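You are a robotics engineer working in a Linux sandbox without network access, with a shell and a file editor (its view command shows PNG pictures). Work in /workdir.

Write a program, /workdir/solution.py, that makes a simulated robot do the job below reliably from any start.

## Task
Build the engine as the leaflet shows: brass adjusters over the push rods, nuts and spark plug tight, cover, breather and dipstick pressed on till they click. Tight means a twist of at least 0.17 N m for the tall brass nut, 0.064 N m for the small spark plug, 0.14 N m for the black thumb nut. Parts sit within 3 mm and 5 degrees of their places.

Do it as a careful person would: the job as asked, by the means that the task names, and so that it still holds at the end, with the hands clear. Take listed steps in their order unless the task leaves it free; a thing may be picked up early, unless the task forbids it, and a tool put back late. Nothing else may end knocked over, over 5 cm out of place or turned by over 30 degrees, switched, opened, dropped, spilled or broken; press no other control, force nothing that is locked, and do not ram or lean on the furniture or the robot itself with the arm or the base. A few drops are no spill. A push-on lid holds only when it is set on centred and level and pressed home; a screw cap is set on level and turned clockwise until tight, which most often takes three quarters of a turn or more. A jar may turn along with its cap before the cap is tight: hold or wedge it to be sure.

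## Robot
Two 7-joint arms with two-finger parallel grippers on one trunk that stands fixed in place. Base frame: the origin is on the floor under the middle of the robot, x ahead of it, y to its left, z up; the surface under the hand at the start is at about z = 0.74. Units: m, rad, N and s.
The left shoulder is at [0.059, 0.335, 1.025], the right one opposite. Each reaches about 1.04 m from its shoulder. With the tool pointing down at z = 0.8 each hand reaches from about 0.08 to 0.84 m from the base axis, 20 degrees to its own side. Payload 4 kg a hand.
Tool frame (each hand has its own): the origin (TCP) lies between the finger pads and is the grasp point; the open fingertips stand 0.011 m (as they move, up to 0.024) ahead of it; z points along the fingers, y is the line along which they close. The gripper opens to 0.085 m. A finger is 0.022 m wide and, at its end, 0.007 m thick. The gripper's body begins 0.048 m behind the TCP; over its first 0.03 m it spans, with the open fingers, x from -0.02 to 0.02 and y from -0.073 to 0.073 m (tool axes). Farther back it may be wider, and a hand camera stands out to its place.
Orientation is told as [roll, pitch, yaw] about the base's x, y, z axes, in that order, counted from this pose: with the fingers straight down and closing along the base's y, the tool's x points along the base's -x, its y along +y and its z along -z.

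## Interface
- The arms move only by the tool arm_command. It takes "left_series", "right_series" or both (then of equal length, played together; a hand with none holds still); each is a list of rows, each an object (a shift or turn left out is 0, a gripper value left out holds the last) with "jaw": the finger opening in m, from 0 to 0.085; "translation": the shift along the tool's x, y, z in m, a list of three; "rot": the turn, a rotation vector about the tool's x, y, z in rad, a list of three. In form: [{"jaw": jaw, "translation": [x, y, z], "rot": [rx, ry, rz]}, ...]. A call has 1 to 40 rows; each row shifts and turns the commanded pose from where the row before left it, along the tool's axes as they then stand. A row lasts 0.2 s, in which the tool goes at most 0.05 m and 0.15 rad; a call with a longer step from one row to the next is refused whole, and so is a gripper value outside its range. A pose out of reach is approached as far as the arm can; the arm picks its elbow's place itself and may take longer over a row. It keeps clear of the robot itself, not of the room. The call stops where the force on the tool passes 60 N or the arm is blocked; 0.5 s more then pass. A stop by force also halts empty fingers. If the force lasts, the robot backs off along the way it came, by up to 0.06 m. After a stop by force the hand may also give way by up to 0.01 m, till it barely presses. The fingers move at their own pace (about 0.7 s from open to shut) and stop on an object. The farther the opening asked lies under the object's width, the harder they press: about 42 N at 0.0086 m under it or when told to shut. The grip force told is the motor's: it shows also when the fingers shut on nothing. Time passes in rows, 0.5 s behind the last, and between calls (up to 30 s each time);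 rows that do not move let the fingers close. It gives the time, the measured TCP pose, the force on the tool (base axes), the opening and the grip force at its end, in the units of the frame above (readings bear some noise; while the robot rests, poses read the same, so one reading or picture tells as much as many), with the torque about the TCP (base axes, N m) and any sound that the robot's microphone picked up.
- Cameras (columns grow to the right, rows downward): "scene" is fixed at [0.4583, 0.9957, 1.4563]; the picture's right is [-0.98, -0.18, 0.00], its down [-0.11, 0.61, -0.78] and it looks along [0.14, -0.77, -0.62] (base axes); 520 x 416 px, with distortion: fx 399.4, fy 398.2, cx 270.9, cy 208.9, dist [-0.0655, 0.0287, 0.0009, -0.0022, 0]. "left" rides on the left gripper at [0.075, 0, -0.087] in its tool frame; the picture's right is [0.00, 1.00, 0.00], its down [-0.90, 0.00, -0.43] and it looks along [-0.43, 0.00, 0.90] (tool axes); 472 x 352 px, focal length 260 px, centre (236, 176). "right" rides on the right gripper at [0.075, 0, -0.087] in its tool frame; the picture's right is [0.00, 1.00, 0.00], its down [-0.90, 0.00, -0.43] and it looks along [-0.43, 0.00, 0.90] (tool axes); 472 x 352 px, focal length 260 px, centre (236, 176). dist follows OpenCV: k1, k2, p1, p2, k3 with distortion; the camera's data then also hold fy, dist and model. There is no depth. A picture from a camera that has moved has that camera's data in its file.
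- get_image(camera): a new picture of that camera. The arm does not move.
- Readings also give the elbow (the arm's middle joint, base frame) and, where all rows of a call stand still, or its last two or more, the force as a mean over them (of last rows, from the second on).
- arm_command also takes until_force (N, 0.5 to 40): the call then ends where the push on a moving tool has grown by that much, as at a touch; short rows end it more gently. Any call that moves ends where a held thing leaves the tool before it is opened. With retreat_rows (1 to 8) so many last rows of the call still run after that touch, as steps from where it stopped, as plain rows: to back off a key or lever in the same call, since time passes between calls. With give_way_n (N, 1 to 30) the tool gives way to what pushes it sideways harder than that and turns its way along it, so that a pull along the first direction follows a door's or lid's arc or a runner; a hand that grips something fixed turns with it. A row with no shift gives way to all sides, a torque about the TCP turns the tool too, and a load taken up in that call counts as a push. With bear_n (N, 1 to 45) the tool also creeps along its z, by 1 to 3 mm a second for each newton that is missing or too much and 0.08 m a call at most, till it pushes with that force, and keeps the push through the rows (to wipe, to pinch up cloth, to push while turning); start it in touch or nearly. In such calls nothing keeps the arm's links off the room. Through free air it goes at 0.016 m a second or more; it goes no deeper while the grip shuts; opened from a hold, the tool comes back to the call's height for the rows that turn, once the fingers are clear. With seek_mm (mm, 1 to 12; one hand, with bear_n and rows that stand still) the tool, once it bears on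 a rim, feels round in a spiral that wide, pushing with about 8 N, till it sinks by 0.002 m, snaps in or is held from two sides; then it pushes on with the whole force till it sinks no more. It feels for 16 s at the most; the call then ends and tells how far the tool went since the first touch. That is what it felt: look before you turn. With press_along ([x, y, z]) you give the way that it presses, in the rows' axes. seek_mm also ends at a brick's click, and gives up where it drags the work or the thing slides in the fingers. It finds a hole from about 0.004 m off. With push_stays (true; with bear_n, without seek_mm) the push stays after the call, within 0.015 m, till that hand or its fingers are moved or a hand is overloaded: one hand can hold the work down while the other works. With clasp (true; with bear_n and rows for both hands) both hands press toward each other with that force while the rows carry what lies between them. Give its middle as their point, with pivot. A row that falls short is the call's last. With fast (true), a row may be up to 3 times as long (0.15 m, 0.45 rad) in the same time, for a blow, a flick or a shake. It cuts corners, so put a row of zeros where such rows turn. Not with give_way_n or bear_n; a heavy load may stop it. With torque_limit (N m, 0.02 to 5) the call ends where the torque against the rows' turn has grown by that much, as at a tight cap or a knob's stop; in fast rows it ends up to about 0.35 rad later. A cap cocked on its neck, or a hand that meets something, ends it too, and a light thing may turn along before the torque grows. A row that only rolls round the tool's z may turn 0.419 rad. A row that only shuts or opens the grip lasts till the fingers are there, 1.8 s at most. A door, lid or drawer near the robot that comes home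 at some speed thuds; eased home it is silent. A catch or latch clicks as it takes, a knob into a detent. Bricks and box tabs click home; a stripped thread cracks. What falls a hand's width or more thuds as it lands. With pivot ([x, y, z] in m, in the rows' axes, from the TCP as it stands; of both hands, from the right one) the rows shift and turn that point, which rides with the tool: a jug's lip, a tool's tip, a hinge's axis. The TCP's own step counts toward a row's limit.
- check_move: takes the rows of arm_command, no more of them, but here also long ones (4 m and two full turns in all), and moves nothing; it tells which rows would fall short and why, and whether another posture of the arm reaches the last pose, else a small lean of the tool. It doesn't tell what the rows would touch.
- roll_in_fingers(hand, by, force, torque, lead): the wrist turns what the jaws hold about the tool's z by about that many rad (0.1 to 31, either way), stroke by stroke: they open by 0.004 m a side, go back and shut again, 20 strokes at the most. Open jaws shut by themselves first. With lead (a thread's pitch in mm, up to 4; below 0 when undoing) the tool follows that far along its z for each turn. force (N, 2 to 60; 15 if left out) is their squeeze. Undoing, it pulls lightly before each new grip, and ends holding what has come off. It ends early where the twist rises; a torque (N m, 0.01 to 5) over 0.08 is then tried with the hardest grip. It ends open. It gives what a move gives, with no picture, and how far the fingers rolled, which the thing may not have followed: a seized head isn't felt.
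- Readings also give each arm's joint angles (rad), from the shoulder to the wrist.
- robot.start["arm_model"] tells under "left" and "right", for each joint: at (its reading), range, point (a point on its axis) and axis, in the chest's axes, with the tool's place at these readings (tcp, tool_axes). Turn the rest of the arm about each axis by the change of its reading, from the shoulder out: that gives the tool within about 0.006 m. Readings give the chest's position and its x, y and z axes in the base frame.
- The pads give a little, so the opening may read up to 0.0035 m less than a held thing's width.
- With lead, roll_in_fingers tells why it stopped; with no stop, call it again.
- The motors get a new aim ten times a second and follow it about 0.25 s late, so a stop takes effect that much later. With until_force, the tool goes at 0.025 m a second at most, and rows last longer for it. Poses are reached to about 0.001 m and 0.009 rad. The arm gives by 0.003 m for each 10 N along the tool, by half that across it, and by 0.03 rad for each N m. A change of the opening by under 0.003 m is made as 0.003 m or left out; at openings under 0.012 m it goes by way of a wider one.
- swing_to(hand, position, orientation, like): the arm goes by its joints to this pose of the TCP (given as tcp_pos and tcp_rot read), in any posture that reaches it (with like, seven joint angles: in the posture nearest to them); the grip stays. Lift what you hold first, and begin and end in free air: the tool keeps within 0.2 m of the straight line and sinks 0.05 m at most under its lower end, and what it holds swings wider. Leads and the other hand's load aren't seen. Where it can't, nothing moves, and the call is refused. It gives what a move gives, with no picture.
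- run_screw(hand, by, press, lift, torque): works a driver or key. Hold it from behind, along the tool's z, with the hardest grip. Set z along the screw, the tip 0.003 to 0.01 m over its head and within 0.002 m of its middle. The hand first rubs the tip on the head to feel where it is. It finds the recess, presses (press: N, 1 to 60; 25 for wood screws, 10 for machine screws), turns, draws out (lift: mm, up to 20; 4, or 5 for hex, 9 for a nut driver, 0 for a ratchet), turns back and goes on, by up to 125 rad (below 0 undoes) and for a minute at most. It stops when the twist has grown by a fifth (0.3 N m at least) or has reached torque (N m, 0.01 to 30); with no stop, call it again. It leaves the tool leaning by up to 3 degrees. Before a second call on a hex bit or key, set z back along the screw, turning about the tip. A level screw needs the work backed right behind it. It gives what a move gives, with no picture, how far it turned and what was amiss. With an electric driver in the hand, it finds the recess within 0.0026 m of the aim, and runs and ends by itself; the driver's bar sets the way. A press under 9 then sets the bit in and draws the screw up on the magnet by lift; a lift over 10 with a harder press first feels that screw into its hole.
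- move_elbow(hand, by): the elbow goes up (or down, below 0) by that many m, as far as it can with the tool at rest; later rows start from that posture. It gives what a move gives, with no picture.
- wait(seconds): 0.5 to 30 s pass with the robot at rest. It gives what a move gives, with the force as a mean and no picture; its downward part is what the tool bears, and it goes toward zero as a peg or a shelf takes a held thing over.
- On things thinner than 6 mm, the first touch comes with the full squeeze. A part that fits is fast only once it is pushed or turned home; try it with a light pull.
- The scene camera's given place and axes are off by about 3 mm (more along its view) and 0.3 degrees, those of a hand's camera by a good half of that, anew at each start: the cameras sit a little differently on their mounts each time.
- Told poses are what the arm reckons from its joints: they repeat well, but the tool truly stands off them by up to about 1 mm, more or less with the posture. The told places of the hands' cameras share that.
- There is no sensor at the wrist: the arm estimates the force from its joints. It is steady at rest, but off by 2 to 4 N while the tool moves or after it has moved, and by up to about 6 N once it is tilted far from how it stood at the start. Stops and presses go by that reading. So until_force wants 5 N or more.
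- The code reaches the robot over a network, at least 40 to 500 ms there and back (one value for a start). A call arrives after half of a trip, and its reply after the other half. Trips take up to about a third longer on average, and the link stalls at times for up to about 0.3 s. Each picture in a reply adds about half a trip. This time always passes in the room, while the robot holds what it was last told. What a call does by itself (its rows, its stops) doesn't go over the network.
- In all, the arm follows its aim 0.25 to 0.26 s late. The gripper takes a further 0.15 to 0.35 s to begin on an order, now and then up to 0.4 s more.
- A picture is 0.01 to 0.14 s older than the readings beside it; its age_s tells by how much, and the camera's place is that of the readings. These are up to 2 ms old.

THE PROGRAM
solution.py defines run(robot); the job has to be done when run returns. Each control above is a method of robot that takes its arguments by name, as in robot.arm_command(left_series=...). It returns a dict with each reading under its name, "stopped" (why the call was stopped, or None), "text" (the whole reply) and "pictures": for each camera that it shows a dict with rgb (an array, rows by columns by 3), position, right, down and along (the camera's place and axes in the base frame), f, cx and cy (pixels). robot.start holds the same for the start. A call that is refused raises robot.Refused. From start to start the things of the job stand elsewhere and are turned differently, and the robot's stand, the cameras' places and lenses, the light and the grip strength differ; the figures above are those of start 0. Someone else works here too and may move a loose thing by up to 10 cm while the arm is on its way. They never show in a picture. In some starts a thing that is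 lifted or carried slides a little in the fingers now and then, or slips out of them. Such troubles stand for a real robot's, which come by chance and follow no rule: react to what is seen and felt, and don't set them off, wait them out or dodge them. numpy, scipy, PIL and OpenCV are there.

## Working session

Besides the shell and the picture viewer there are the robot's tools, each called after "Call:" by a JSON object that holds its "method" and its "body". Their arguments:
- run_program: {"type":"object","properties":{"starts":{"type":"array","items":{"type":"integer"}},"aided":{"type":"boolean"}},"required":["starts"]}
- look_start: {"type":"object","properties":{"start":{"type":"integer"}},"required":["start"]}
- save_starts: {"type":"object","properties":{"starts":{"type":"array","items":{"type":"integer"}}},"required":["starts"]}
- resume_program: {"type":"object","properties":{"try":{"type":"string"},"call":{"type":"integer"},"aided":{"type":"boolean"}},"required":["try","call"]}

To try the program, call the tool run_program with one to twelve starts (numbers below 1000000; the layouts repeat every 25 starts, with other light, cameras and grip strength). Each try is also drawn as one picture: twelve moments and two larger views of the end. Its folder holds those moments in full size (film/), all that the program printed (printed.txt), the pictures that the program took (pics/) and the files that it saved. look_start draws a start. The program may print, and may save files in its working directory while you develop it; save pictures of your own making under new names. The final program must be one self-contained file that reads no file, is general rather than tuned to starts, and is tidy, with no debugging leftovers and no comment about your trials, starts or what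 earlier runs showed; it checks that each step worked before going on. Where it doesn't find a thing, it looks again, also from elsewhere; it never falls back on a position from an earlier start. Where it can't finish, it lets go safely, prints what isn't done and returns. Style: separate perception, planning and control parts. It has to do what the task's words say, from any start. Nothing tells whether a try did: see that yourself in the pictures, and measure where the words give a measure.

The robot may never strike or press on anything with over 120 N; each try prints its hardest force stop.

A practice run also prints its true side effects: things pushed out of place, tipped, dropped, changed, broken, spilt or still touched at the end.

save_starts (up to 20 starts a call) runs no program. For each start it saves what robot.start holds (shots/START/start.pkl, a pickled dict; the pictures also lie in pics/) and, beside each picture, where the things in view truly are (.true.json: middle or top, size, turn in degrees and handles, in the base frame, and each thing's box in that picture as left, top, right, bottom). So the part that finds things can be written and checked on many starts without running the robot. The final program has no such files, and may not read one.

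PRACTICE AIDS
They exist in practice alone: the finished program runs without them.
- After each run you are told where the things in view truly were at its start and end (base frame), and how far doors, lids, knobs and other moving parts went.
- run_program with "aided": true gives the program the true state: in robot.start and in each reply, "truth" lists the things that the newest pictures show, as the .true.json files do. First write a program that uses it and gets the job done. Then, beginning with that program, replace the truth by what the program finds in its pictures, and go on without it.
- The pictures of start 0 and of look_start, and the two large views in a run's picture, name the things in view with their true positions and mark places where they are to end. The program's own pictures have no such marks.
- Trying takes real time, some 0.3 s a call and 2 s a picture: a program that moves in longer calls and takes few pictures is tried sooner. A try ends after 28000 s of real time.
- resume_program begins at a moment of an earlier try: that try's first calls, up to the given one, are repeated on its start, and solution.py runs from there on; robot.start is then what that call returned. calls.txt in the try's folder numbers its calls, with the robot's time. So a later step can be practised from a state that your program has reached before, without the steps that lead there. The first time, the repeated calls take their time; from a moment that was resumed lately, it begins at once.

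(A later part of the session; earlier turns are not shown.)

```bash
cd /workdir; cat src/30_parts.py src/35_steps.py
```

```text
# --- The kit. A part's frame has its origin under the middle of its bore or axis, and lies
# --- parallel to the engine's once the part is fitted: z up, the push rods toward -x.

TABLE = 0.74
STUDS = [(x, y) for x in (30, -30) for y in (40, -40)]
VALVE_LINES = (10.5, -10.5)
ROCKER_STUD, PLUG_HOLE, OIL_TUBE, NIPPLE = (-22, 0), (30, 0), (-32, -108), (30, -108)


ROUND = 24  # the symmetry of a round part
UPRIGHT, LYING, UPSIDE_DOWN = np.eye(4), turn(y=-math.pi / 2), turn(x=math.pi)
ON_ANY_SIDE = (UPRIGHT, LYING, turn(y=math.pi / 2), turn(x=math.pi / 2), turn(x=-math.pi / 2), UPSIDE_DOWN)


class Part(Shape):
    """A named shape. symmetry counts the turns about z that leave it as it was; attitudes
    are the ways that it can lie, the usual one first; it may be set down in the first steady ones."""

    def __init__(self, name, *solids, spacing=1.2, symmetry=1, attitudes=(UPRIGHT,), steady=2):
        super().__init__(*solids, spacing=spacing)
        self.name, self.symmetry = name, symmetry
        self.rests = [shift(*-apply(attitude, self.middle)[:2], -apply(attitude, self.hull)[:, 2].min())
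                      @ attitude for attitude in attitudes]
        self.steady_rests = self.rests[:steady]

    def can_turn(self, place):
        """Whether a turn about the vertical makes a difference to it at this pose."""
        return self.symmetry != ROUND or abs(place[2, 2]) < 0.9

    def look_alikes(self, place):
        """The turns about the vertical after which it looks much the same, but is not."""
        if self.symmetry == ROUND:
            return (0, math.pi) if self.can_turn(place) else (0,)
        return np.arange(4 // self.symmetry) * math.pi / 2

    def seen_from_above(self, rest):
        """Coloured points on it and their colours, and points just outside its outline."""
        points, colours = self.visible_patches(rest, 10 * UP, most=40)
        edges = apply(rest, self.visible_edges(10 * rest[2, :3])[0])
        outline = cv2.convexHull(edges[:, :2].astype(np.float32))[:, 0]
        halo, tangents = along_outline(outline, 0.04)
        heights = edges[np.linalg.norm(edges[:, :2] - halo[:, None], axis=2).argmin(1), 2]
        halo = lifted(halo, heights) + np.cross(lifted(tangents), UP) * min(4 * MM + 0.1 * self.radius, 0.015)
        return points, colours, halo


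def flange(zs, **looks):
    return Solid((-60, 46), (-52, 52), zs, 8, **looks)


def plate(name, height, colour, *marks, **traits):
    """A flange with the bore, the push rods' window and the holes for the studs."""
    return Part(name, flange((0, height), colour=colour, edges="t"), hole(41.3, height), *marks,
                Solid((-51.3, -34.7), (-18.2, 18.2), (height, height), 3, edges="t"),
                *[hole(6.5, height, x, y) for x, y in STUDS], spacing=2.5, **traits)


def walls(xs, ys, zs, thickness):
    spans = [((x, x + thickness), ys) for x in (xs[0], xs[1] - thickness)]
    spans += [(xs, (y, y + thickness)) for y in (ys[0], ys[1] - thickness)]
    return [Solid(*span, zs, colour="metal", edges="") for span in spans]


CRANKCASE = Part(
    "crankcase",
    Solid((-79, 70), (-143, 124), (0, 6), colour="red", edges="tb"),
    Solid((-78, -68), (-50, 50), (5, 6.2), edges=""),
    Solid((-68, 58), (-62, 62), (6, 70), 14, edges=""),
    Solid((-54, 54), (-128, -50), (6, 46), 12, edges=""),
    flange((70, 80), colour="metal", edges="t"),
    rod(40.5, (80, 117), edges="ts"),
    rod(73.5, (-101.7, -77.7), 0, 46.7, colour="black", frame=ALONG_Y),
    rod(20, (-110, -62), 0, 46.7, edges="", frame=ALONG_Y),
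    rod(19.8, (46, 94.7), *OIL_TUBE, edges="ts"), hole(10.7, 94.7, *OIL_TUBE),
    rod(18, (46, 68), *NIPPLE, edges="ts"), rod(9.6, (68, 80), *NIPPLE, edges=""),
    *[hole(10.7, 80, -43, y) for y in VALVE_LINES],
    *[rod(11, (6, 12), x, y, edges="") for x in (-69, 60) for y in (-133, 114)],
    *[rod(5.5, (80, 177), x, y, edges="ts") for x, y in STUDS], spacing=3)
SOCKETS = [(105, 20, 12.3, 14), (63, 20, 12.3, 14), (21, 18, 10.5, 17),  # y, outside, inside, top
           (-21, 14.5, 6.5, 33), (-63, 14.5, 6.5, 33), (-105, 20, 11.5, 51)]
RACK = Part(
    "rack", Solid((-20.2, 20.2), (-124, 124), (0, 3.5), colour="slate", edges="t"),
    *[rod(outside, (3.5, top), 0, y, edges="ts" if top > 20 else "") for y, outside, _, top in SOCKETS],
    *[hole(inside, top, 0, y) for y, _, inside, top in SOCKETS], spacing=2.5)
GASKET_REST = Part(
    "gasket rest", Solid((-24, 24), (-126, 126), (0, 2), colour="wood", edges="t"),
    *[Solid((-45, 45), (y - 4, y + 4), (2, 12), colour="wood", edges="t") for y in (-97, -39, 39, 97)],
    spacing=4, symmetry=2)
LEAFLET = Part(
    "leaflet", Solid((0, 304), (-213, 213), (-2, 0), colour="white", edges="t", frame=turn(y=-60 * DEG)),
    Solid((5, 200), (-215, 215), (0, 8), edges=""), spacing=8)

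FOLLOWER = Part(
    "cam follower",
    rod(11, (0, 12), colour="metal", edges="bs"), rod(11.5, (12, 14.7), edges="tb"),
    rod(11.5, (14.7, 27), colour="metal", edges="s"), rod(10.7, (27, 28), colour="metal", edges="t"),
    spacing=1, symmetry=ROUND, attitudes=(UPRIGHT, LYING))
BASE_GASKET = plate("base gasket", 1.5, "yellow")
HEAD_GASKET = plate("head gasket", 1.5, "copper")
BARREL = plate("barrel", 56, "black", hole(44.5, 56))
HEAD = Part(
    "cylinder head", flange((0, 26), colour="metal", edges="t"), *[hole(6.5, 26, x, y) for x, y in STUDS],
    hole(9.5, 26, *PLUG_HOLE), hole(19, 26, *PLUG_HOLE), rod(5.5, (26, 69), *ROCKER_STUD, edges="ts"),
    *walls((-58, 14), (-24, 24), (26, 34), 4), *walls((-54.6, 10.6), (-20.5, 20.5), (26, 41.5), 2.7),
    Solid((-54.6, 10.6), (-20.5, 20.5), (41.5, 41.5), 3, edges="t"),
    Solid((-51.9, 7.9), (-17.8, 17.8), (41.5, 41.5), 1, edges="t"),
    *[hole(6, 26, -43, y) for y in VALVE_LINES], *[rod(15, (26, 41), 0, y, edges="t") for y in VALVE_LINES],
    spacing=2.5)
NUT = Part(
    "brass nut", rod(14.7, (0, 16.9), colour="yellow"), rod(22, (16.9, 30), colour="yellow"), hole(5.7, 30),
    symmetry=ROUND, attitudes=(LYING, UPRIGHT, UPSIDE_DOWN))
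SPARK_PLUG = Part(
    "spark plug", rod(10, (0, 10), edges="bs"), rod(17, (10, 21), colour="metal", edges="ts"),
    rod(12.4, (21, 57), colour="white", edges="ts"), rod(5.8, (57, 66), colour="metal", edges="ts"),
    symmetry=ROUND, attitudes=(LYING,))
PUSH_ROD = Part("push rod", rod(5.7, (0, 92), colour="metal"), symmetry=ROUND, attitudes=(LYING,))
ROCKER = Part(
    "rocker", Solid((-8.1, 8.1), (-6.6, 6.6), (0, 32.3), 1.5, "metal", "t"), hole(5.9, 32.3),
    *[Solid(xs, (y - 3.8, y + 3.8), (-8, 0), colour="black", edges="t", frame=shift(z=0.030) @ turn(y=slope))
      for y in VALVE_LINES for xs, slope in (((-25, 1), -0.2), ((-1, 24), 0.2))],
    *[rod(7.8, (25, 30.4), -20.5, y, colour="yellow", edges="t") for y in VALVE_LINES])
THUMB_NUT = Part(
    "thumb nut", rod(14, (0, 3.5), colour="black", edges="b"), rod(21.7, (3.5, 14), colour="black"),
    hole(5.8, 14), symmetry=ROUND, attitudes=(UPRIGHT, LYING, UPSIDE_DOWN))
COVER = Part(
    "rocker cover", Solid((-35.6, 35.6), (-23.7, 23.7), (0, 43), 4, "red"),
    *[Solid((-27, 27), (y - 1.5, y + 1.5), (43, 45), edges="t") for y in (-12, -4, 4, 12)],
    spacing=2.5, symmetry=2, attitudes=ON_ANY_SIDE, steady=4)
DIPSTICK = Part(
    "dipstick", rod(4.5, (0, 35.5), colour="metal", edges="s"), rod(11, (35.5, 44.5), colour="black", edges="s"),
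    rod(19.3, (44.5, 63.7), colour="yellow"), symmetry=ROUND, attitudes=(LYING,))
BREATHER = Part(
    "breather", rod(17.4, (0, 10), colour="black", edges="bs"), rod(28.7, (10, 13), edges=""),
    rod(27.9, (13, 26), colour="blue", edges="bs"), rod(28.7, (26, 29.2), colour="metal", edges="t"),
    symmetry=ROUND, attitudes=(UPRIGHT, LYING, UPSIDE_DOWN))

# Where parts stand in the rack, as y and the height of the foot.
RACKED = {SPARK_PLUG: ((21, 7),), PUSH_ROD: ((-21, 5), (-63, 5))}
GASKETS, GASKET_LEVEL = (BASE_GASKET, HEAD_GASKET), 12 * MM


# --- How each part can be held, and the steps of the leaflet ---

@dataclass(eq=False)
class Hold:
    """The tool's pose in a part's frame and the opening on it; the jaws may open wider by play.
    In a rough hold the part may turn as the fingers close."""
    tool: np.ndarray
    width: float
    play: float
    cost: float
    rough: bool = False


def holds(point, width, bites, yaws=(0,), pitches=(0,), play=14, cost=0.0):
    """Holds about a point of a part, in mm and degrees. Each bite tells how far that point
    lies aside of the pads' middle and how far behind their tips."""
    deepest = max(depth for _, depth in bites)
    return [Hold(tool_pose(np.array(point) * MM, yaw * DEG, pitch * DEG)
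                 @ shift(aside * MM, 0, depth * MM - fingertip(width * MM)),
                 width * MM, play * MM, cost + 0.06 * abs(aside) + 0.2 * (deepest - depth))
            for aside, depth in bites for yaw in yaws for pitch in pitches]


def either_way(*angles):
    return sorted({sign * angle for angle in angles for sign in (1, -1)})


BITES = ((0, 7), (5, 7), (-5, 7), (0, 4), (6, 2.5), (-6, 2.5))
SLANTS = either_way(0, 15, 30, 45, 60, 75, 90)
ANY_SLANT = SLANTS + either_way(105, 120, 135)
GASKET_HOLDS = holds((-55.6, 0, 0), 8.9, ((0, 5.5), (5, 5.5), (-5, 5.5)), either_way(90), play=6)
HOLDS = {
    FOLLOWER: holds((0, 0, 23), 11.8, BITES, pitches=SLANTS),
    BASE_GASKET: GASKET_HOLDS,
    BARREL: holds((-26.5, 0, 45), 14.9, ((0, 7),), either_way(90), play=6),
    HEAD_GASKET: GASKET_HOLDS,
    HEAD: holds((-8, 0, 27), 47.9, ((0, 0),), (0, 180)) + holds((-8, 0, 29), 47.9, ((0, 0),), (0, 180), (12, -12), cost=2),
    NUT: holds((0, 0, 24), 22.1, BITES, pitches=ANY_SLANT),
    SPARK_PLUG: holds((0, 0, 48), 11.9, BITES, pitches=SLANTS),
    PUSH_ROD: (holds((0, 0, 84), 5.9, ((0, 7),), pitches=SLANTS)
               + holds((0, 0, 78), 5.9, ((0, 2.2),), pitches=(90, -90), cost=1)),
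    ROCKER: holds((0, 0, 26), 28.4, ((0, 7), (0, 4), (7, 6), (-7, 6)), (0, 180), SLANTS),
    THUMB_NUT: (holds((0, 0, 10), 21.5, BITES, pitches=SLANTS)
                + holds((0, 0, 5), 21.5, ((0, 1),), pitches=(135, -135), cost=1)),
    COVER: (holds((0, 0, 34), 47.9, ((0, 10), (0, 5)), pitches=either_way(0, 15, 30, 45))
            + holds((0, 0, 22), 47.9, ((0, 3),), pitches=either_way(45, 90, 135), cost=1)
            + holds((0, 0, 22), 71.2, ((0, 3),), (90,), either_way(0, 45, 90, 135), play=12, cost=2)),
    DIPSTICK: holds((0, 0, 55), 19.3, BITES, pitches=SLANTS + either_way(105, 120)),
    BREATHER: holds((0, 0, 22), 28.4, BITES, pitches=ANY_SLANT),
}


class Step:
    """One part to fit. Heights are those of its foot in the engine's frame, in mm.

    The way in begins at the mouth. A light push takes the part down to rest, or else to its
    seat; from rest it is screwed on with the torque, or pressed on. It may fall the last
    drop mm by itself. The host is the thing to aim by.
    """

    def __init__(self, part, at, seat, mouth, host, rest=None, drop=0, torque=None):
        self.part, self.host, self.torque = part, host, torque
        self.seat = shift(*np.array([*at, seat]) * MM)
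        self.travel = 0.0 if rest is None else (rest - seat) * MM
        self.way_in, self.drop = (mouth - seat) * MM - self.travel, drop * MM


THREAD_PITCH = 1 * MM
STEPS = [
    *[Step(FOLLOWER, (-43, y), 63, 80, CRANKCASE, drop=8) for y in VALVE_LINES],
    Step(BASE_GASKET, (0, 0), 80, 177, CRANKCASE, drop=22),
    Step(BARREL, (0, 0), 81.5, 177, CRANKCASE),
    Step(HEAD_GASKET, (0, 0), 137.5, 177, CRANKCASE, drop=10),
    Step(HEAD, (0, 0), 139, 177, CRANKCASE),
    *[Step(NUT, STUDS[k], 165, 177, CRANKCASE, rest=171, torque=0.28) for k in (0, 3, 1, 2)],
    Step(SPARK_PLUG, PLUG_HOLE, 154, 165, HEAD, rest=159, torque=0.12),
    *[Step(PUSH_ROD, (-43, y), 91, 165, HEAD, drop=25) for y in VALVE_LINES],
    Step(ROCKER, ROCKER_STUD, 165, 208, HEAD, drop=4),
    Step(THUMB_NUT, ROCKER_STUD, 197, 208, HEAD, rest=203, torque=0.25),
    Step(COVER, ROCKER_STUD, 173, 181, HEAD, rest=175.5),
    Step(DIPSTICK, OIL_TUBE, 50, 59.2, CRANKCASE, rest=52.5),
    Step(BREATHER, NIPPLE, 69.7, 80, CRANKCASE, rest=71.3),
]
```

```bash
cd /workdir; cat src/40_vision.py src/45_world.py
```

```text
# =============================================================================
# Perception: pictures, and finding shapes in them by their colours and edges.
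# =============================================================================

class Picture:
    """A picture with its camera's pose and, once that is known, the gripper that shows in it."""

    def __init__(self, data):
        axes = np.column_stack([data["right"], data["down"], data["along"]])
        self.stand_at(pose(data["position"], Rotation.from_matrix(axes).as_matrix()))
        self.focal = data["f"]
        self.centre = np.array([data["cx"], data["cy"]]) - 0.5
        self.rgb = np.asarray(data["rgb"], np.float32)
        self.size = np.array(self.rgb.shape[1::-1])
        self.tones = cv2.GaussianBlur(np.log(self.rgb + 25), (0, 0), 0.5)
        self.gripper = None

    def stand_at(self, camera):
        self.camera, self.eye, self.to_camera = camera, camera[:3, 3], inverse(camera)

    def project(self, points):
        local = apply(self.to_camera, points)
        return local[..., :2] / np.maximum(local[..., 2:], 1e-3) * self.focal + self.centre

    def frames(self, points, border=3):
        pixels = self.project(points)
        return ((pixels > border) & (pixels < self.size - 1 - border)).all(-1)

    def shows(self, points, things=()):
        """Which of the points are in the picture, hidden neither by the gripper nor by the things."""
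        shown = self.frames(points)
        for screen in filter(None, [self.gripper, *things]):
            shown[shown] = ~screen.hides(points[shown], self.eye)
        return shown

    def share_of(self, shape, place, things=()):
        """How much (0 to 1) of the side that the shape turns to the camera is in view."""
        points = shape.visible_patches(place, self.eye, most=20)[0]
        return self.shows(points, things).sum() / max(len(points), 1)

    def outline(self, shape, place, things=()):
        """The edge points of the shape that show, with their pixels and normals in the picture."""
        points, tangents = shape.visible_edges(apply(inverse(place), self.eye))
        shown = self.shows(apply(place, points), things)
        points, tangents = points[shown], tangents[shown]
        pixels = self.project(apply(place, points))
        runs = unit(self.project(apply(place, points + 0.1 * MM * tangents)) - pixels)
        return points, pixels, runs[:, ::-1] * [1, -1]

    @cached_property
    def colour_maps(self):
        """For each of the colours, how well each pixel matches it, with the mat as the yardstick."""
        logs = np.log(cv2.GaussianBlur(self.rgb, (0, 0), 0.6) + 8)
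        tints = np.stack([logs[..., 0] - logs[..., 1], logs[..., 2] - logs[..., 1], logs[..., 1]])
        greenish = (np.abs(tints[0] + 0.22) < 0.11) & (np.abs(tints[1] + 0.18) < 0.13)
        mat = np.median(tints[:, greenish], 1) if greenish.mean() > 0.02 else np.array([-0.22, -0.18, 4.8])
        tints = (tints - mat[:, None, None]).astype(np.float32)
        maps = [np.prod([np.clip(0.5 + np.minimum(tint - low, high - tint) / softness, 0, 1)
                         for tint, (low, high), softness in zip(tints, ranges, (0.08, 0.08, 0.25))], 0)
                for ranges in COLOURS.values()]
        return np.array(maps, np.float16)

    def discounted(self, things):
        """The same picture, but where the things may account for the colours, these count for
        less, and the mat is not missed."""
        masks = {is_red: np.zeros(self.size[::-1], np.uint8) for is_red in (False, True)}
        for thing in [self.gripper, *things]:
            for body in thing.shape.bodies:
                corners = apply(thing.pose, body.corners)
                if apply(self.to_camera, corners)[:, 2].min() > 0.01:
                    outline = cv2.convexHull(np.rint(self.project(corners)).astype(np.int32))
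                    cv2.fillConvexPoly(masks[body.colour == "red"], outline, 1)
        anything, red = (cv2.dilate(mask, np.ones((5, 5))) > 0 for mask in masks.values())
        other = copy.copy(self)
        other.edge_maps, other.colour_maps = self.edge_maps, self.colour_maps.copy()
        for colour, layer in zip(COLOURS, other.colour_maps):
            layer[anything | red if colour == "red" else anything] *= 0.65
        other.colour_maps[COLOUR_NUMBERS["mat"], anything | red] = 0.8
        return other

    @cached_property
    def edge_maps(self):
        """For each of twelve normals, how clearly an edge runs across it at each pixel."""
        across, down = (cv2.Scharr(self.tones, cv2.CV_32F, *d) / 32 for d in ((1, 0), (0, 1)))
        xx, xy, yy = ((a * b).sum(2) for a, b in ((across, across), (across, down), (down, down)))
        angles = np.arange(12) * math.pi / 6
        maps = [((xx - yy) * math.cos(a) + 2 * xy * math.sin(a)) / (xx + yy + 0.06 ** 2) for a in angles]
        return np.array([cv2.GaussianBlur(m, (0, 0), 0.8) for m in maps], np.float16)

    def look_up(self, maps, layers, points):
        """The maps' values, each point in its own layer, where the points fall."""
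        pixels = np.clip(np.rint(self.project(points)), 0, self.size - 1).astype(int)
        return maps[layers, pixels[..., 1], pixels[..., 0]].astype(np.float32)

    def edge_scores(self, shape, place, shifts, things=()):
        """How well the shape's edges lie on the picture's after each shift, and how many show."""
        points, _, normals = self.outline(shape, place, things)
        if len(points) < 8:
            return np.zeros(len(shifts)), 0
        some = some_of(np.arange(len(points)), 160)
        layers = np.rint(np.arctan2(normals[some, 1], normals[some, 0]) * 12 / math.pi).astype(int) % 12
        moved = apply(place, points[some]) + shifts[:, None]
        return self.look_up(self.edge_maps, layers, moved).mean(1), len(points)

    def colour_scores(self, shape, place, shifts, things=()):
        """How well the shape's colours match the picture's after each shift, and how many show."""
        points, colours = shape.visible_patches(place, self.eye)
        shown = self.shows(points, things)
        if not shown.any():
            return np.zeros(len(shifts)), 0
        return self.look_up(self.colour_maps, colours[shown], points[shown] + shifts[:, None]).mean(1), shown.sum()

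    def nearest_edges(self, pixels, normals, reach):
        """For each pixel, how far along its normal an edge lies, and how clear that is (0 to 1)."""
        steps = np.arange(-2 * math.ceil(reach) - 2, 2 * math.ceil(reach) + 3) / 2
        lines = pixels[:, None] + steps[:, None] * normals[:, None]
        aside = normals[:, None, ::-1] * [1, -1]
        profiles = sum(sample(self.tones, lines + k * aside) for k in (-0.8, 0, 0.8)) / 3
        slopes = np.linalg.norm(profiles[:, 2:] - profiles[:, :-2], axis=2)
        before, here, after = slopes[:, :-2], slopes[:, 1:-1], slopes[:, 2:]
        clarity = np.where((here >= before) & (here > after), here ** 2 / (here ** 2 + 0.12 ** 2), 0)
        offsets = steps[2:-2] + 0.25 * (after - before) / np.maximum(2 * here - before - after, 1e-6)
        best = np.argmax(clarity * np.sqrt(here) * np.exp(-(steps[2:-2] / reach) ** 2), 1)
        rows = np.arange(len(pixels))
        return np.clip(offsets[rows, best], -reach - 1, reach + 1), clarity[rows, best]


def sample(image, pixels):
    """The image's values at an array (rows by columns by 2) of pixels."""
    return cv2.remap(image, pixels.astype(np.float32), None, cv2.INTER_LINEAR,
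                     borderMode=cv2.BORDER_REPLICATE)


def grid(spans, step, axes=np.eye(3)):
    """Shifts on a grid that reaches this far to both sides along each of the axes."""
    lines = [np.arange(-round(span / step), round(span / step) + 1) * step for span in spans]
    return np.stack(np.meshgrid(*lines), -1).reshape(-1, len(spans)) @ axes[:, :len(spans)].T


@dataclass
class Sighting:
    """A pose for a shape, with how well its edges and its colours (0 to 1) bear it out."""
    pose: np.ndarray
    edges: float
    colours: float

    @property
    def score(self):
        return math.sqrt(max(self.edges, 0) * self.colours)


class View:
    """What some pictures show between the things that are known to be there."""

    def __init__(self, pictures, things=()):
        self.pictures, self.things = list(pictures), list(things)

    def scores(self, shape, place, shifts=np.zeros((1, 3))):
        """How well the edges and how well the colours match after each of the shifts."""
        means = []
        for measure in (Picture.edge_scores, Picture.colour_scores):
            results = [measure(picture, shape, place, shifts, self.things) for picture in self.pictures]
            total = sum((scores * count for scores, count in results), np.zeros(len(shifts)))
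            means.append(total / max(sum(count for _, count in results), 1))
        return means

    def judge(self, shape, place):
        edges, colours = self.scores(shape, place)
        return Sighting(place, float(edges[0]), float(colours[0]))

    def best_of(self, shape, places, shifts, costs=0.0):
        """The best match among the poses after any of the shifts."""
        best = []
        for place in places:
            edges, colours = self.scores(shape, place, shifts)
            totals = edges + 0.5 * colours - costs
            best.append((totals.max(), shift(*shifts[totals.argmax()]) @ place))
        return max(best, key=lambda pair: pair[0])[1]

    def fit(self, shape, guess, freedom, about=None, reaches=(3, 2, 1.5, 1.5)):
        """Moves the shape from the guess until its edges lie on those of the pictures.

        freedom is the spread allowed in three shifts and three turns, in the axes of about
        (by default the base's, at the shape's middle); 0 holds that one fixed.
        """
        about = shift(*apply(guess, shape.middle)) if about is None else about
        held, spread = inverse(about) @ guess, np.array(freedom, float)
        basis = np.diag(spread)[spread > 0]

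        def placed(values):
            twist = values @ basis
            return about @ shift(*twist[:3]) @ turn(*twist[3:]) @ held

        values = np.zeros(len(basis))
        for reach in reaches:
            nudged = [placed(values + 0.01 * nudge) for nudge in np.eye(len(basis))]
            slopes, offsets, clarity = self._edge_offsets(shape, placed(values), nudged, reach)
            slopes, step = slopes / 0.01, np.zeros(len(basis))
            for _ in range(4):
                weights = clarity / (1 + ((offsets - slopes @ step) / (0.4 * reach)) ** 2) ** 2
                step = np.linalg.solve(slopes.T * weights @ slopes + np.eye(len(basis)),
                                       slopes.T @ (weights * offsets) - values)
            values = values + step
        return placed(values)

    def _edge_offsets(self, shape, place, nudged, reach):
        """For each edge point: how far each nudged pose moves it, and the edge found near it."""
        rows = [(np.zeros((0, len(nudged))), np.zeros(0), np.zeros(0))]
        for picture in self.pictures:
            points, pixels, normals = picture.outline(shape, place, self.things)
            if len(points):
                moved = np.array([picture.project(apply(other, points)) - pixels for other in nudged])
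                rows.append((np.sum(moved * normals, 2).T, *picture.nearest_edges(pixels, normals, reach)))
        return [np.concatenate(column) for column in zip(*rows)]

    def best_for(self, part, place, count=3):
        """The view through those of its pictures that show the part fullest and closest."""
        middle = apply(place, part.middle)

        def worth(picture):
            return picture.share_of(part, place, self.things) / np.linalg.norm(picture.eye - middle)

        return View(sorted(self.pictures, key=worth, reverse=True)[:count], self.things)

    def settle(self, part, place, reach, spin):
        """A sighting of a part that rests within reach and within the angle spin of this pose."""
        turns = part.can_turn(place)
        while True:
            middle, step = apply(place, part.middle), max(reach / 7, 0.6 * MM)
            angles = np.linspace(-spin, spin, 5) if turns else [0]
            places = [spun(place, angle, middle) for angle in angles]
            place = self.best_of(part, places, grid([reach] * 2, step))
            if reach < 7 * MM and (spin < 0.15 or not turns):
                break
            reach, spin = reach / 2, spin / 2.5
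        return self.judge(part, self.fit(part, place, (3 * MM, 3 * MM, 0, 0, 0, 0.05 * turns)))

    def candidates(self, part, rest, spots, most):
        """Rough poses, the likeliest first, for the part lying like rest on one of the spots:
        its colours show inside its outline, and the mat outside."""
        points, colours, halo = part.seen_from_above(rest)
        main = np.bincount(colours).argmax()
        own = points[colours == main]
        anchor = own[np.argmin(np.linalg.norm(own - own.mean(0), axis=1) + 1.2 * np.maximum(own[:, 2] - 0.06, 0))]
        centring = shift(-anchor[0], -anchor[1], 0)
        seen = self._matches(spots + UP * anchor[2], main)
        likely = np.nansum(seen, 0) > 0.3 * np.maximum(np.isfinite(seen).sum(0), 1)
        spots, shown = spots[likely], np.isfinite(seen[:, likely])
        if not len(spots):
            return []
        count = max(24, round(part.radius / (5 * MM))) if part.can_turn(rest) else 1
        frames = [turn(z=2 * math.pi * k / count) @ centring for k in range(count)]
        scores = np.array([self._mean_match(spots, shown, apply(frame, points), colours)
                           * self._mean_match(spots, shown, apply(frame, halo), COLOUR_NUMBERS["mat"])
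                           for frame in frames])
        found = []
        while len(found) < most and scores.max() > 0.15:
            row, column = np.unravel_index(scores.argmax(), scores.shape)
            found.append(shift(*spots[column]) @ frames[row] @ rest)
            scores[:, np.linalg.norm(spots - spots[column], axis=1) < min(0.5 * part.radius, 0.04)] = 0
        return found

    def _matches(self, points, colour):
        """For each picture and point, how well it has the colour; not a number where it is hidden."""
        matches = np.array([picture.look_up(picture.colour_maps, colour, points) for picture in self.pictures])
        promising = matches.max(0) > 0.4
        for picture, row in zip(self.pictures, matches):
            shown = promising.copy()
            shown[promising] = picture.shows(points[promising], self.things)
            row[~shown] = np.nan
        return matches

    def _mean_match(self, spots, shown, offsets, colours):
        """For each spot, how well the points round it have their colours in the pictures that show it."""
        total, count = np.zeros(len(spots)), np.full(len(spots), 0.3 * len(offsets))
        for picture, mask in zip(self.pictures, shown):
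            probes = spots[mask, None] + offsets
            inside = picture.frames(probes)
            total[mask] += np.sum(picture.look_up(picture.colour_maps, colours, probes) * inside, 1)
            count[mask] += inside.sum(1)
        return total / count

    def search(self, part, rest, spots, most):
        """Sightings of the part lying like rest on one of the spots."""
        return [self.best_for(part, rough).identify(part, rough, min(3 * MM + part.radius / 4, 0.025))
                for rough in self.candidates(part, rest, spots, most)]

    def identify(self, part, rough, reach):
        """A sighting of the part within reach of the rough pose, which may be the wrong way round."""
        guesses = [spun(rough, angle, apply(rough, part.middle)) for angle in part.look_alikes(rough)]
        return max((self.settle(part, guess, reach, min(reach / part.radius, 0.4)) for guess in guesses),
                   key=lambda sighting: sighting.score)


class Camera:
    """A hand's camera. It sits a little off the place that its pictures tell."""

    def __init__(self):
        self.told_mount = self.mount = CAMERA_MOUNT

    def calibrate(self, shots, tools):
        """Learns the true mount from how the open fingers show in shots from these tool poses."""
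        view = View(Picture(shot) for shot in shots)
        told = [apply(inverse(tool), picture.eye) for tool, picture in zip(tools, view.pictures)]
        self.told_mount = pose(np.mean(told, 0), CAMERA_MOUNT[:3, :3])
        for picture in view.pictures:
            picture.stand_at(CAMERA_MOUNT)
        shifts = grid([9 * MM] * 3, 0.75 * MM)
        scores = sum(picture.edge_scores(OPEN_PADS, np.eye(4), shifts)[0] for picture in view.pictures)
        pads = view.fit(OPEN_PADS, shift(*shifts[scores.argmax()]), [20 * MM] * 3 + [0.002] * 3,
                        reaches=(2, 1.5, 1.5, 1.5))
        self.mount = inverse(pads) @ CAMERA_MOUNT

    def picture(self, shot, opening):
        picture = Picture(shot)
        tool = picture.camera @ inverse(self.told_mount)
        picture.stand_at(tool @ self.mount)
        picture.gripper = Thing(fingers(round(opening / MM)), tool)
        return picture


def sight_load(picture, load):
    """A sighting, in the tool's frame, of the thing in the fingers. It may have slid between
    the pads or turned about the line along which they close."""
    view, tool, part = View([picture]), picture.gripper.pose, load.shape
    pads = tool @ shift(z=0.015)

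    def refined(guess, looseness):
        freedom = np.array([MM, 0.2 * MM, MM, 0.003, 0.01, 0.003]) * looseness
        return view.judge(part, view.fit(part, guess, freedom, about=pads))

    best = refined(tool @ load.pose, 0.5)
    if best.score < 0.7:
        guesses = [pads @ turn(y=angle) @ inverse(pads) @ tool @ load.pose for angle in np.arange(-6, 7) * 4 * DEG]
        shifts = grid((6 * MM, 9 * MM), MM, tool[:3, [0, 2]])
        slid = refined(view.best_of(part, guesses, shifts, 8 * np.linalg.norm(shifts, axis=1)), 1)
        best = slid if slid.score > best.score + 0.15 else best
    return Sighting(inverse(tool) @ best.pose, best.edges, best.colours)


class HeightMap:
    """How high the things reach at each place of the bench, each grown sideways by a margin."""

    CORNER, EXTENT = np.array([0.1, -0.8]), np.array([1.0, 1.7])

    def __init__(self, things, margin, floor=TABLE):
        self.cell = max(margin / 4, MM)
        self.heights = np.full((self.EXTENT / self.cell).astype(int), floor, np.float32)
        for thing in things:
            points = apply(thing.pose, thing.shape.skin)
            np.maximum.at(self.heights, self._cells(points), points[:, 2].astype(np.float32))
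        size = 2 * round(margin / self.cell) + 1
        disc = cv2.getStructuringElement(cv2.MORPH_ELLIPSE if size > 3 else cv2.MORPH_RECT, (size, size))
        self.heights = cv2.dilate(self.heights, disc)

    def _cells(self, points):
        return tuple(np.clip(((points[..., axis] - self.CORNER[axis]) / self.cell).astype(np.int32),
                             0, self.heights.shape[axis] - 1) for axis in (0, 1))

    def under(self, points):
        return self.heights[self._cells(points)]

    def clearance(self, frames, points):
        """For each of the frames, how far its points stay above the things."""
        frames = np.asarray(frames, np.float32).reshape(-1, 4, 4)
        least = [np.zeros(0)]
        for first in range(0, len(frames), 100):
            batch = frames[first:first + 100]
            placed = points.astype(np.float32) @ batch[:, :3, :3].transpose(0, 2, 1) + batch[:, None, :3, 3]
            least.append((placed[..., 2] - self.under(placed)).min(1))
        return np.concatenate(least)


class Bench:
    """What is known to be where, and how pictures bring that up to date."""

    MIDDLE, SPANS = np.array([0.61, 0.05, TABLE]), (0.39, 0.68)
    FIXTURES = (CRANKCASE, LEAFLET, RACK, GASKET_REST)
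    SEARCH_ORDER = (CRANKCASE, LEAFLET, RACK, *GASKETS, GASKET_REST, BARREL, HEAD, COVER, SPARK_PLUG, PUSH_ROD,
                    BREATHER, DIPSTICK, NUT, ROCKER, THUMB_NUT, FOLLOWER)
    SURE, DOUBTFUL = 0.55, 0.4  # scores of sightings

    def __init__(self):
        self.fixed, self.loose = [], []
        self.dismissed = []  # things that a closer look did not bear out

    def things(self, without=None):
        return [thing for thing in self.fixed + self.loose if thing is not without]

    def the(self, part):
        """The fixture or the fitted part of this kind."""
        return next((thing for thing in self.fixed if thing.shape is part), None)

    def missing(self):
        wanted = Counter([*self.FIXTURES, *(step.part for step in STEPS)])
        return wanted - Counter(thing.shape for thing in self.things())

    def search(self, pictures, around=MIDDLE, spans=SPANS):
        """Adds what is missing, as far as the pictures show it in this area."""
        for part in self.SEARCH_ORDER:
            count = self.missing()[part]
            for sighting in self._sightings(part, count, pictures, around, spans) if count else ():
                thing = Thing(part, sighting.pose)
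                if self.missing()[part] and sighting.score > self.DOUBTFUL - 0.05 and not self._overlaps(thing):
                    (self.fixed if part in self.FIXTURES else self.loose).append(thing)

    def _sightings(self, part, count, pictures, around, spans):
        """Sightings of the part, the best first; other attitudes than the usual one are tried at need."""
        things, rack, usual = self.things(), self.the(RACK), []
        view = View([picture.discounted(things) for picture in pictures], things)
        spots = self._spots(part, around, spans)
        rests = [raised(UPRIGHT, GASKET_LEVEL)] * (part in GASKETS) + part.rests
        if part in RACKED and rack:
            for y, foot in RACKED[part]:
                place = rack.pose @ shift(0, y * MM, foot * MM)
                usual.append(View(pictures, things).best_for(part, place).settle(part, place, 2 * MM, 0))
        else:
            usual = view.search(part, rests.pop(0), spots, count + 3)
        ranked = [(sighting.score + 0.15, sighting) for sighting in usual]
        if sum(sighting.score > self.SURE for sighting in usual) < count:
            ranked += [(sighting.score, sighting) for rest in rests
                       for sighting in view.search(part, rest, spots, count + 2)]
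        ranked = [(rank - 0.15 * self._dismissals(Thing(part, sighting.pose)), sighting) for rank, sighting in ranked]
        return [sighting for _, sighting in sorted(ranked, key=lambda pair: -pair[0])]

    def _dismissals(self, thing):
        return sum(other.shape is thing.shape and other.distance(thing.middle) < 5 * MM for other in self.dismissed)

    def _spots(self, part, around, spans):
        """Places where the part could lie: on the mat, or on something hardly higher."""
        spots = around + grid(spans, np.clip(part.radius / 7, 2.5 * MM, 12 * MM))
        supports = [] if part in self.FIXTURES else self.things(without=self.the(GASKET_REST))
        spots[:, 2] = HeightMap(supports, MM).under(spots)
        return spots[spots[:, 2] < TABLE + 7 * MM]

    def _overlaps(self, thing):
        points = apply(thing.pose, some_of(thing.shape.skin, 200))
        return any(np.mean(other.distance(points) < 0) > 0.2 for other in self.loose)

    def review(self, thing, pictures, reach=6 * MM):
        """Corrects the pose of a loose thing, or forgets it if it has gone. True if it is there."""
        view = View(pictures, self.things(without=thing))
        sighting = view.settle(thing.shape, thing.pose, reach, reach / thing.shape.radius)
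        if sighting.score < self.DOUBTFUL:
            self.loose.remove(thing)
            self.dismissed.append(thing)
            return False
        thing.pose = sighting.pose
        return True

    def in_view(self, picture, within=math.inf):
        """The loose things that the picture should show nearly whole, from no farther than this."""
        return [thing for thing in self.loose if np.linalg.norm(thing.middle - picture.eye) < within
                and picture.share_of(thing.shape, thing.pose, self.things(without=thing)) > 0.8]

    def seat(self, step):
        return self.the(CRANKCASE).pose @ step.seat

    def refine(self, fixture, pictures):
        view = View(pictures, self.things(without=fixture))
        fixture.pose = view.fit(fixture.shape, fixture.pose, (3 * MM, 3 * MM, 0, 0, 0, 0.03))

    def drift(self, host, picture, others=()):
        """The small shift from where the host is held to be to where this picture shows it."""
        thing = self.the(host)
        view = View([picture], [*self.things(without=thing), *others])
        seen = view.fit(host, thing.pose, (0.7 * MM, 0.7 * MM, 0.3 * MM, 0, 0, 0.004))
        return seen @ inverse(thing.pose)

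    def sight_at(self, part, place, pictures):
        """A sighting of the part close to this pose on the engine."""
        view = View(pictures, self.things())
        freedom = (MM, MM, 2 * MM, 0.01, 0.01, 0.03 * part.can_turn(place))
        return view.judge(part, view.fit(part, place, freedom))
```

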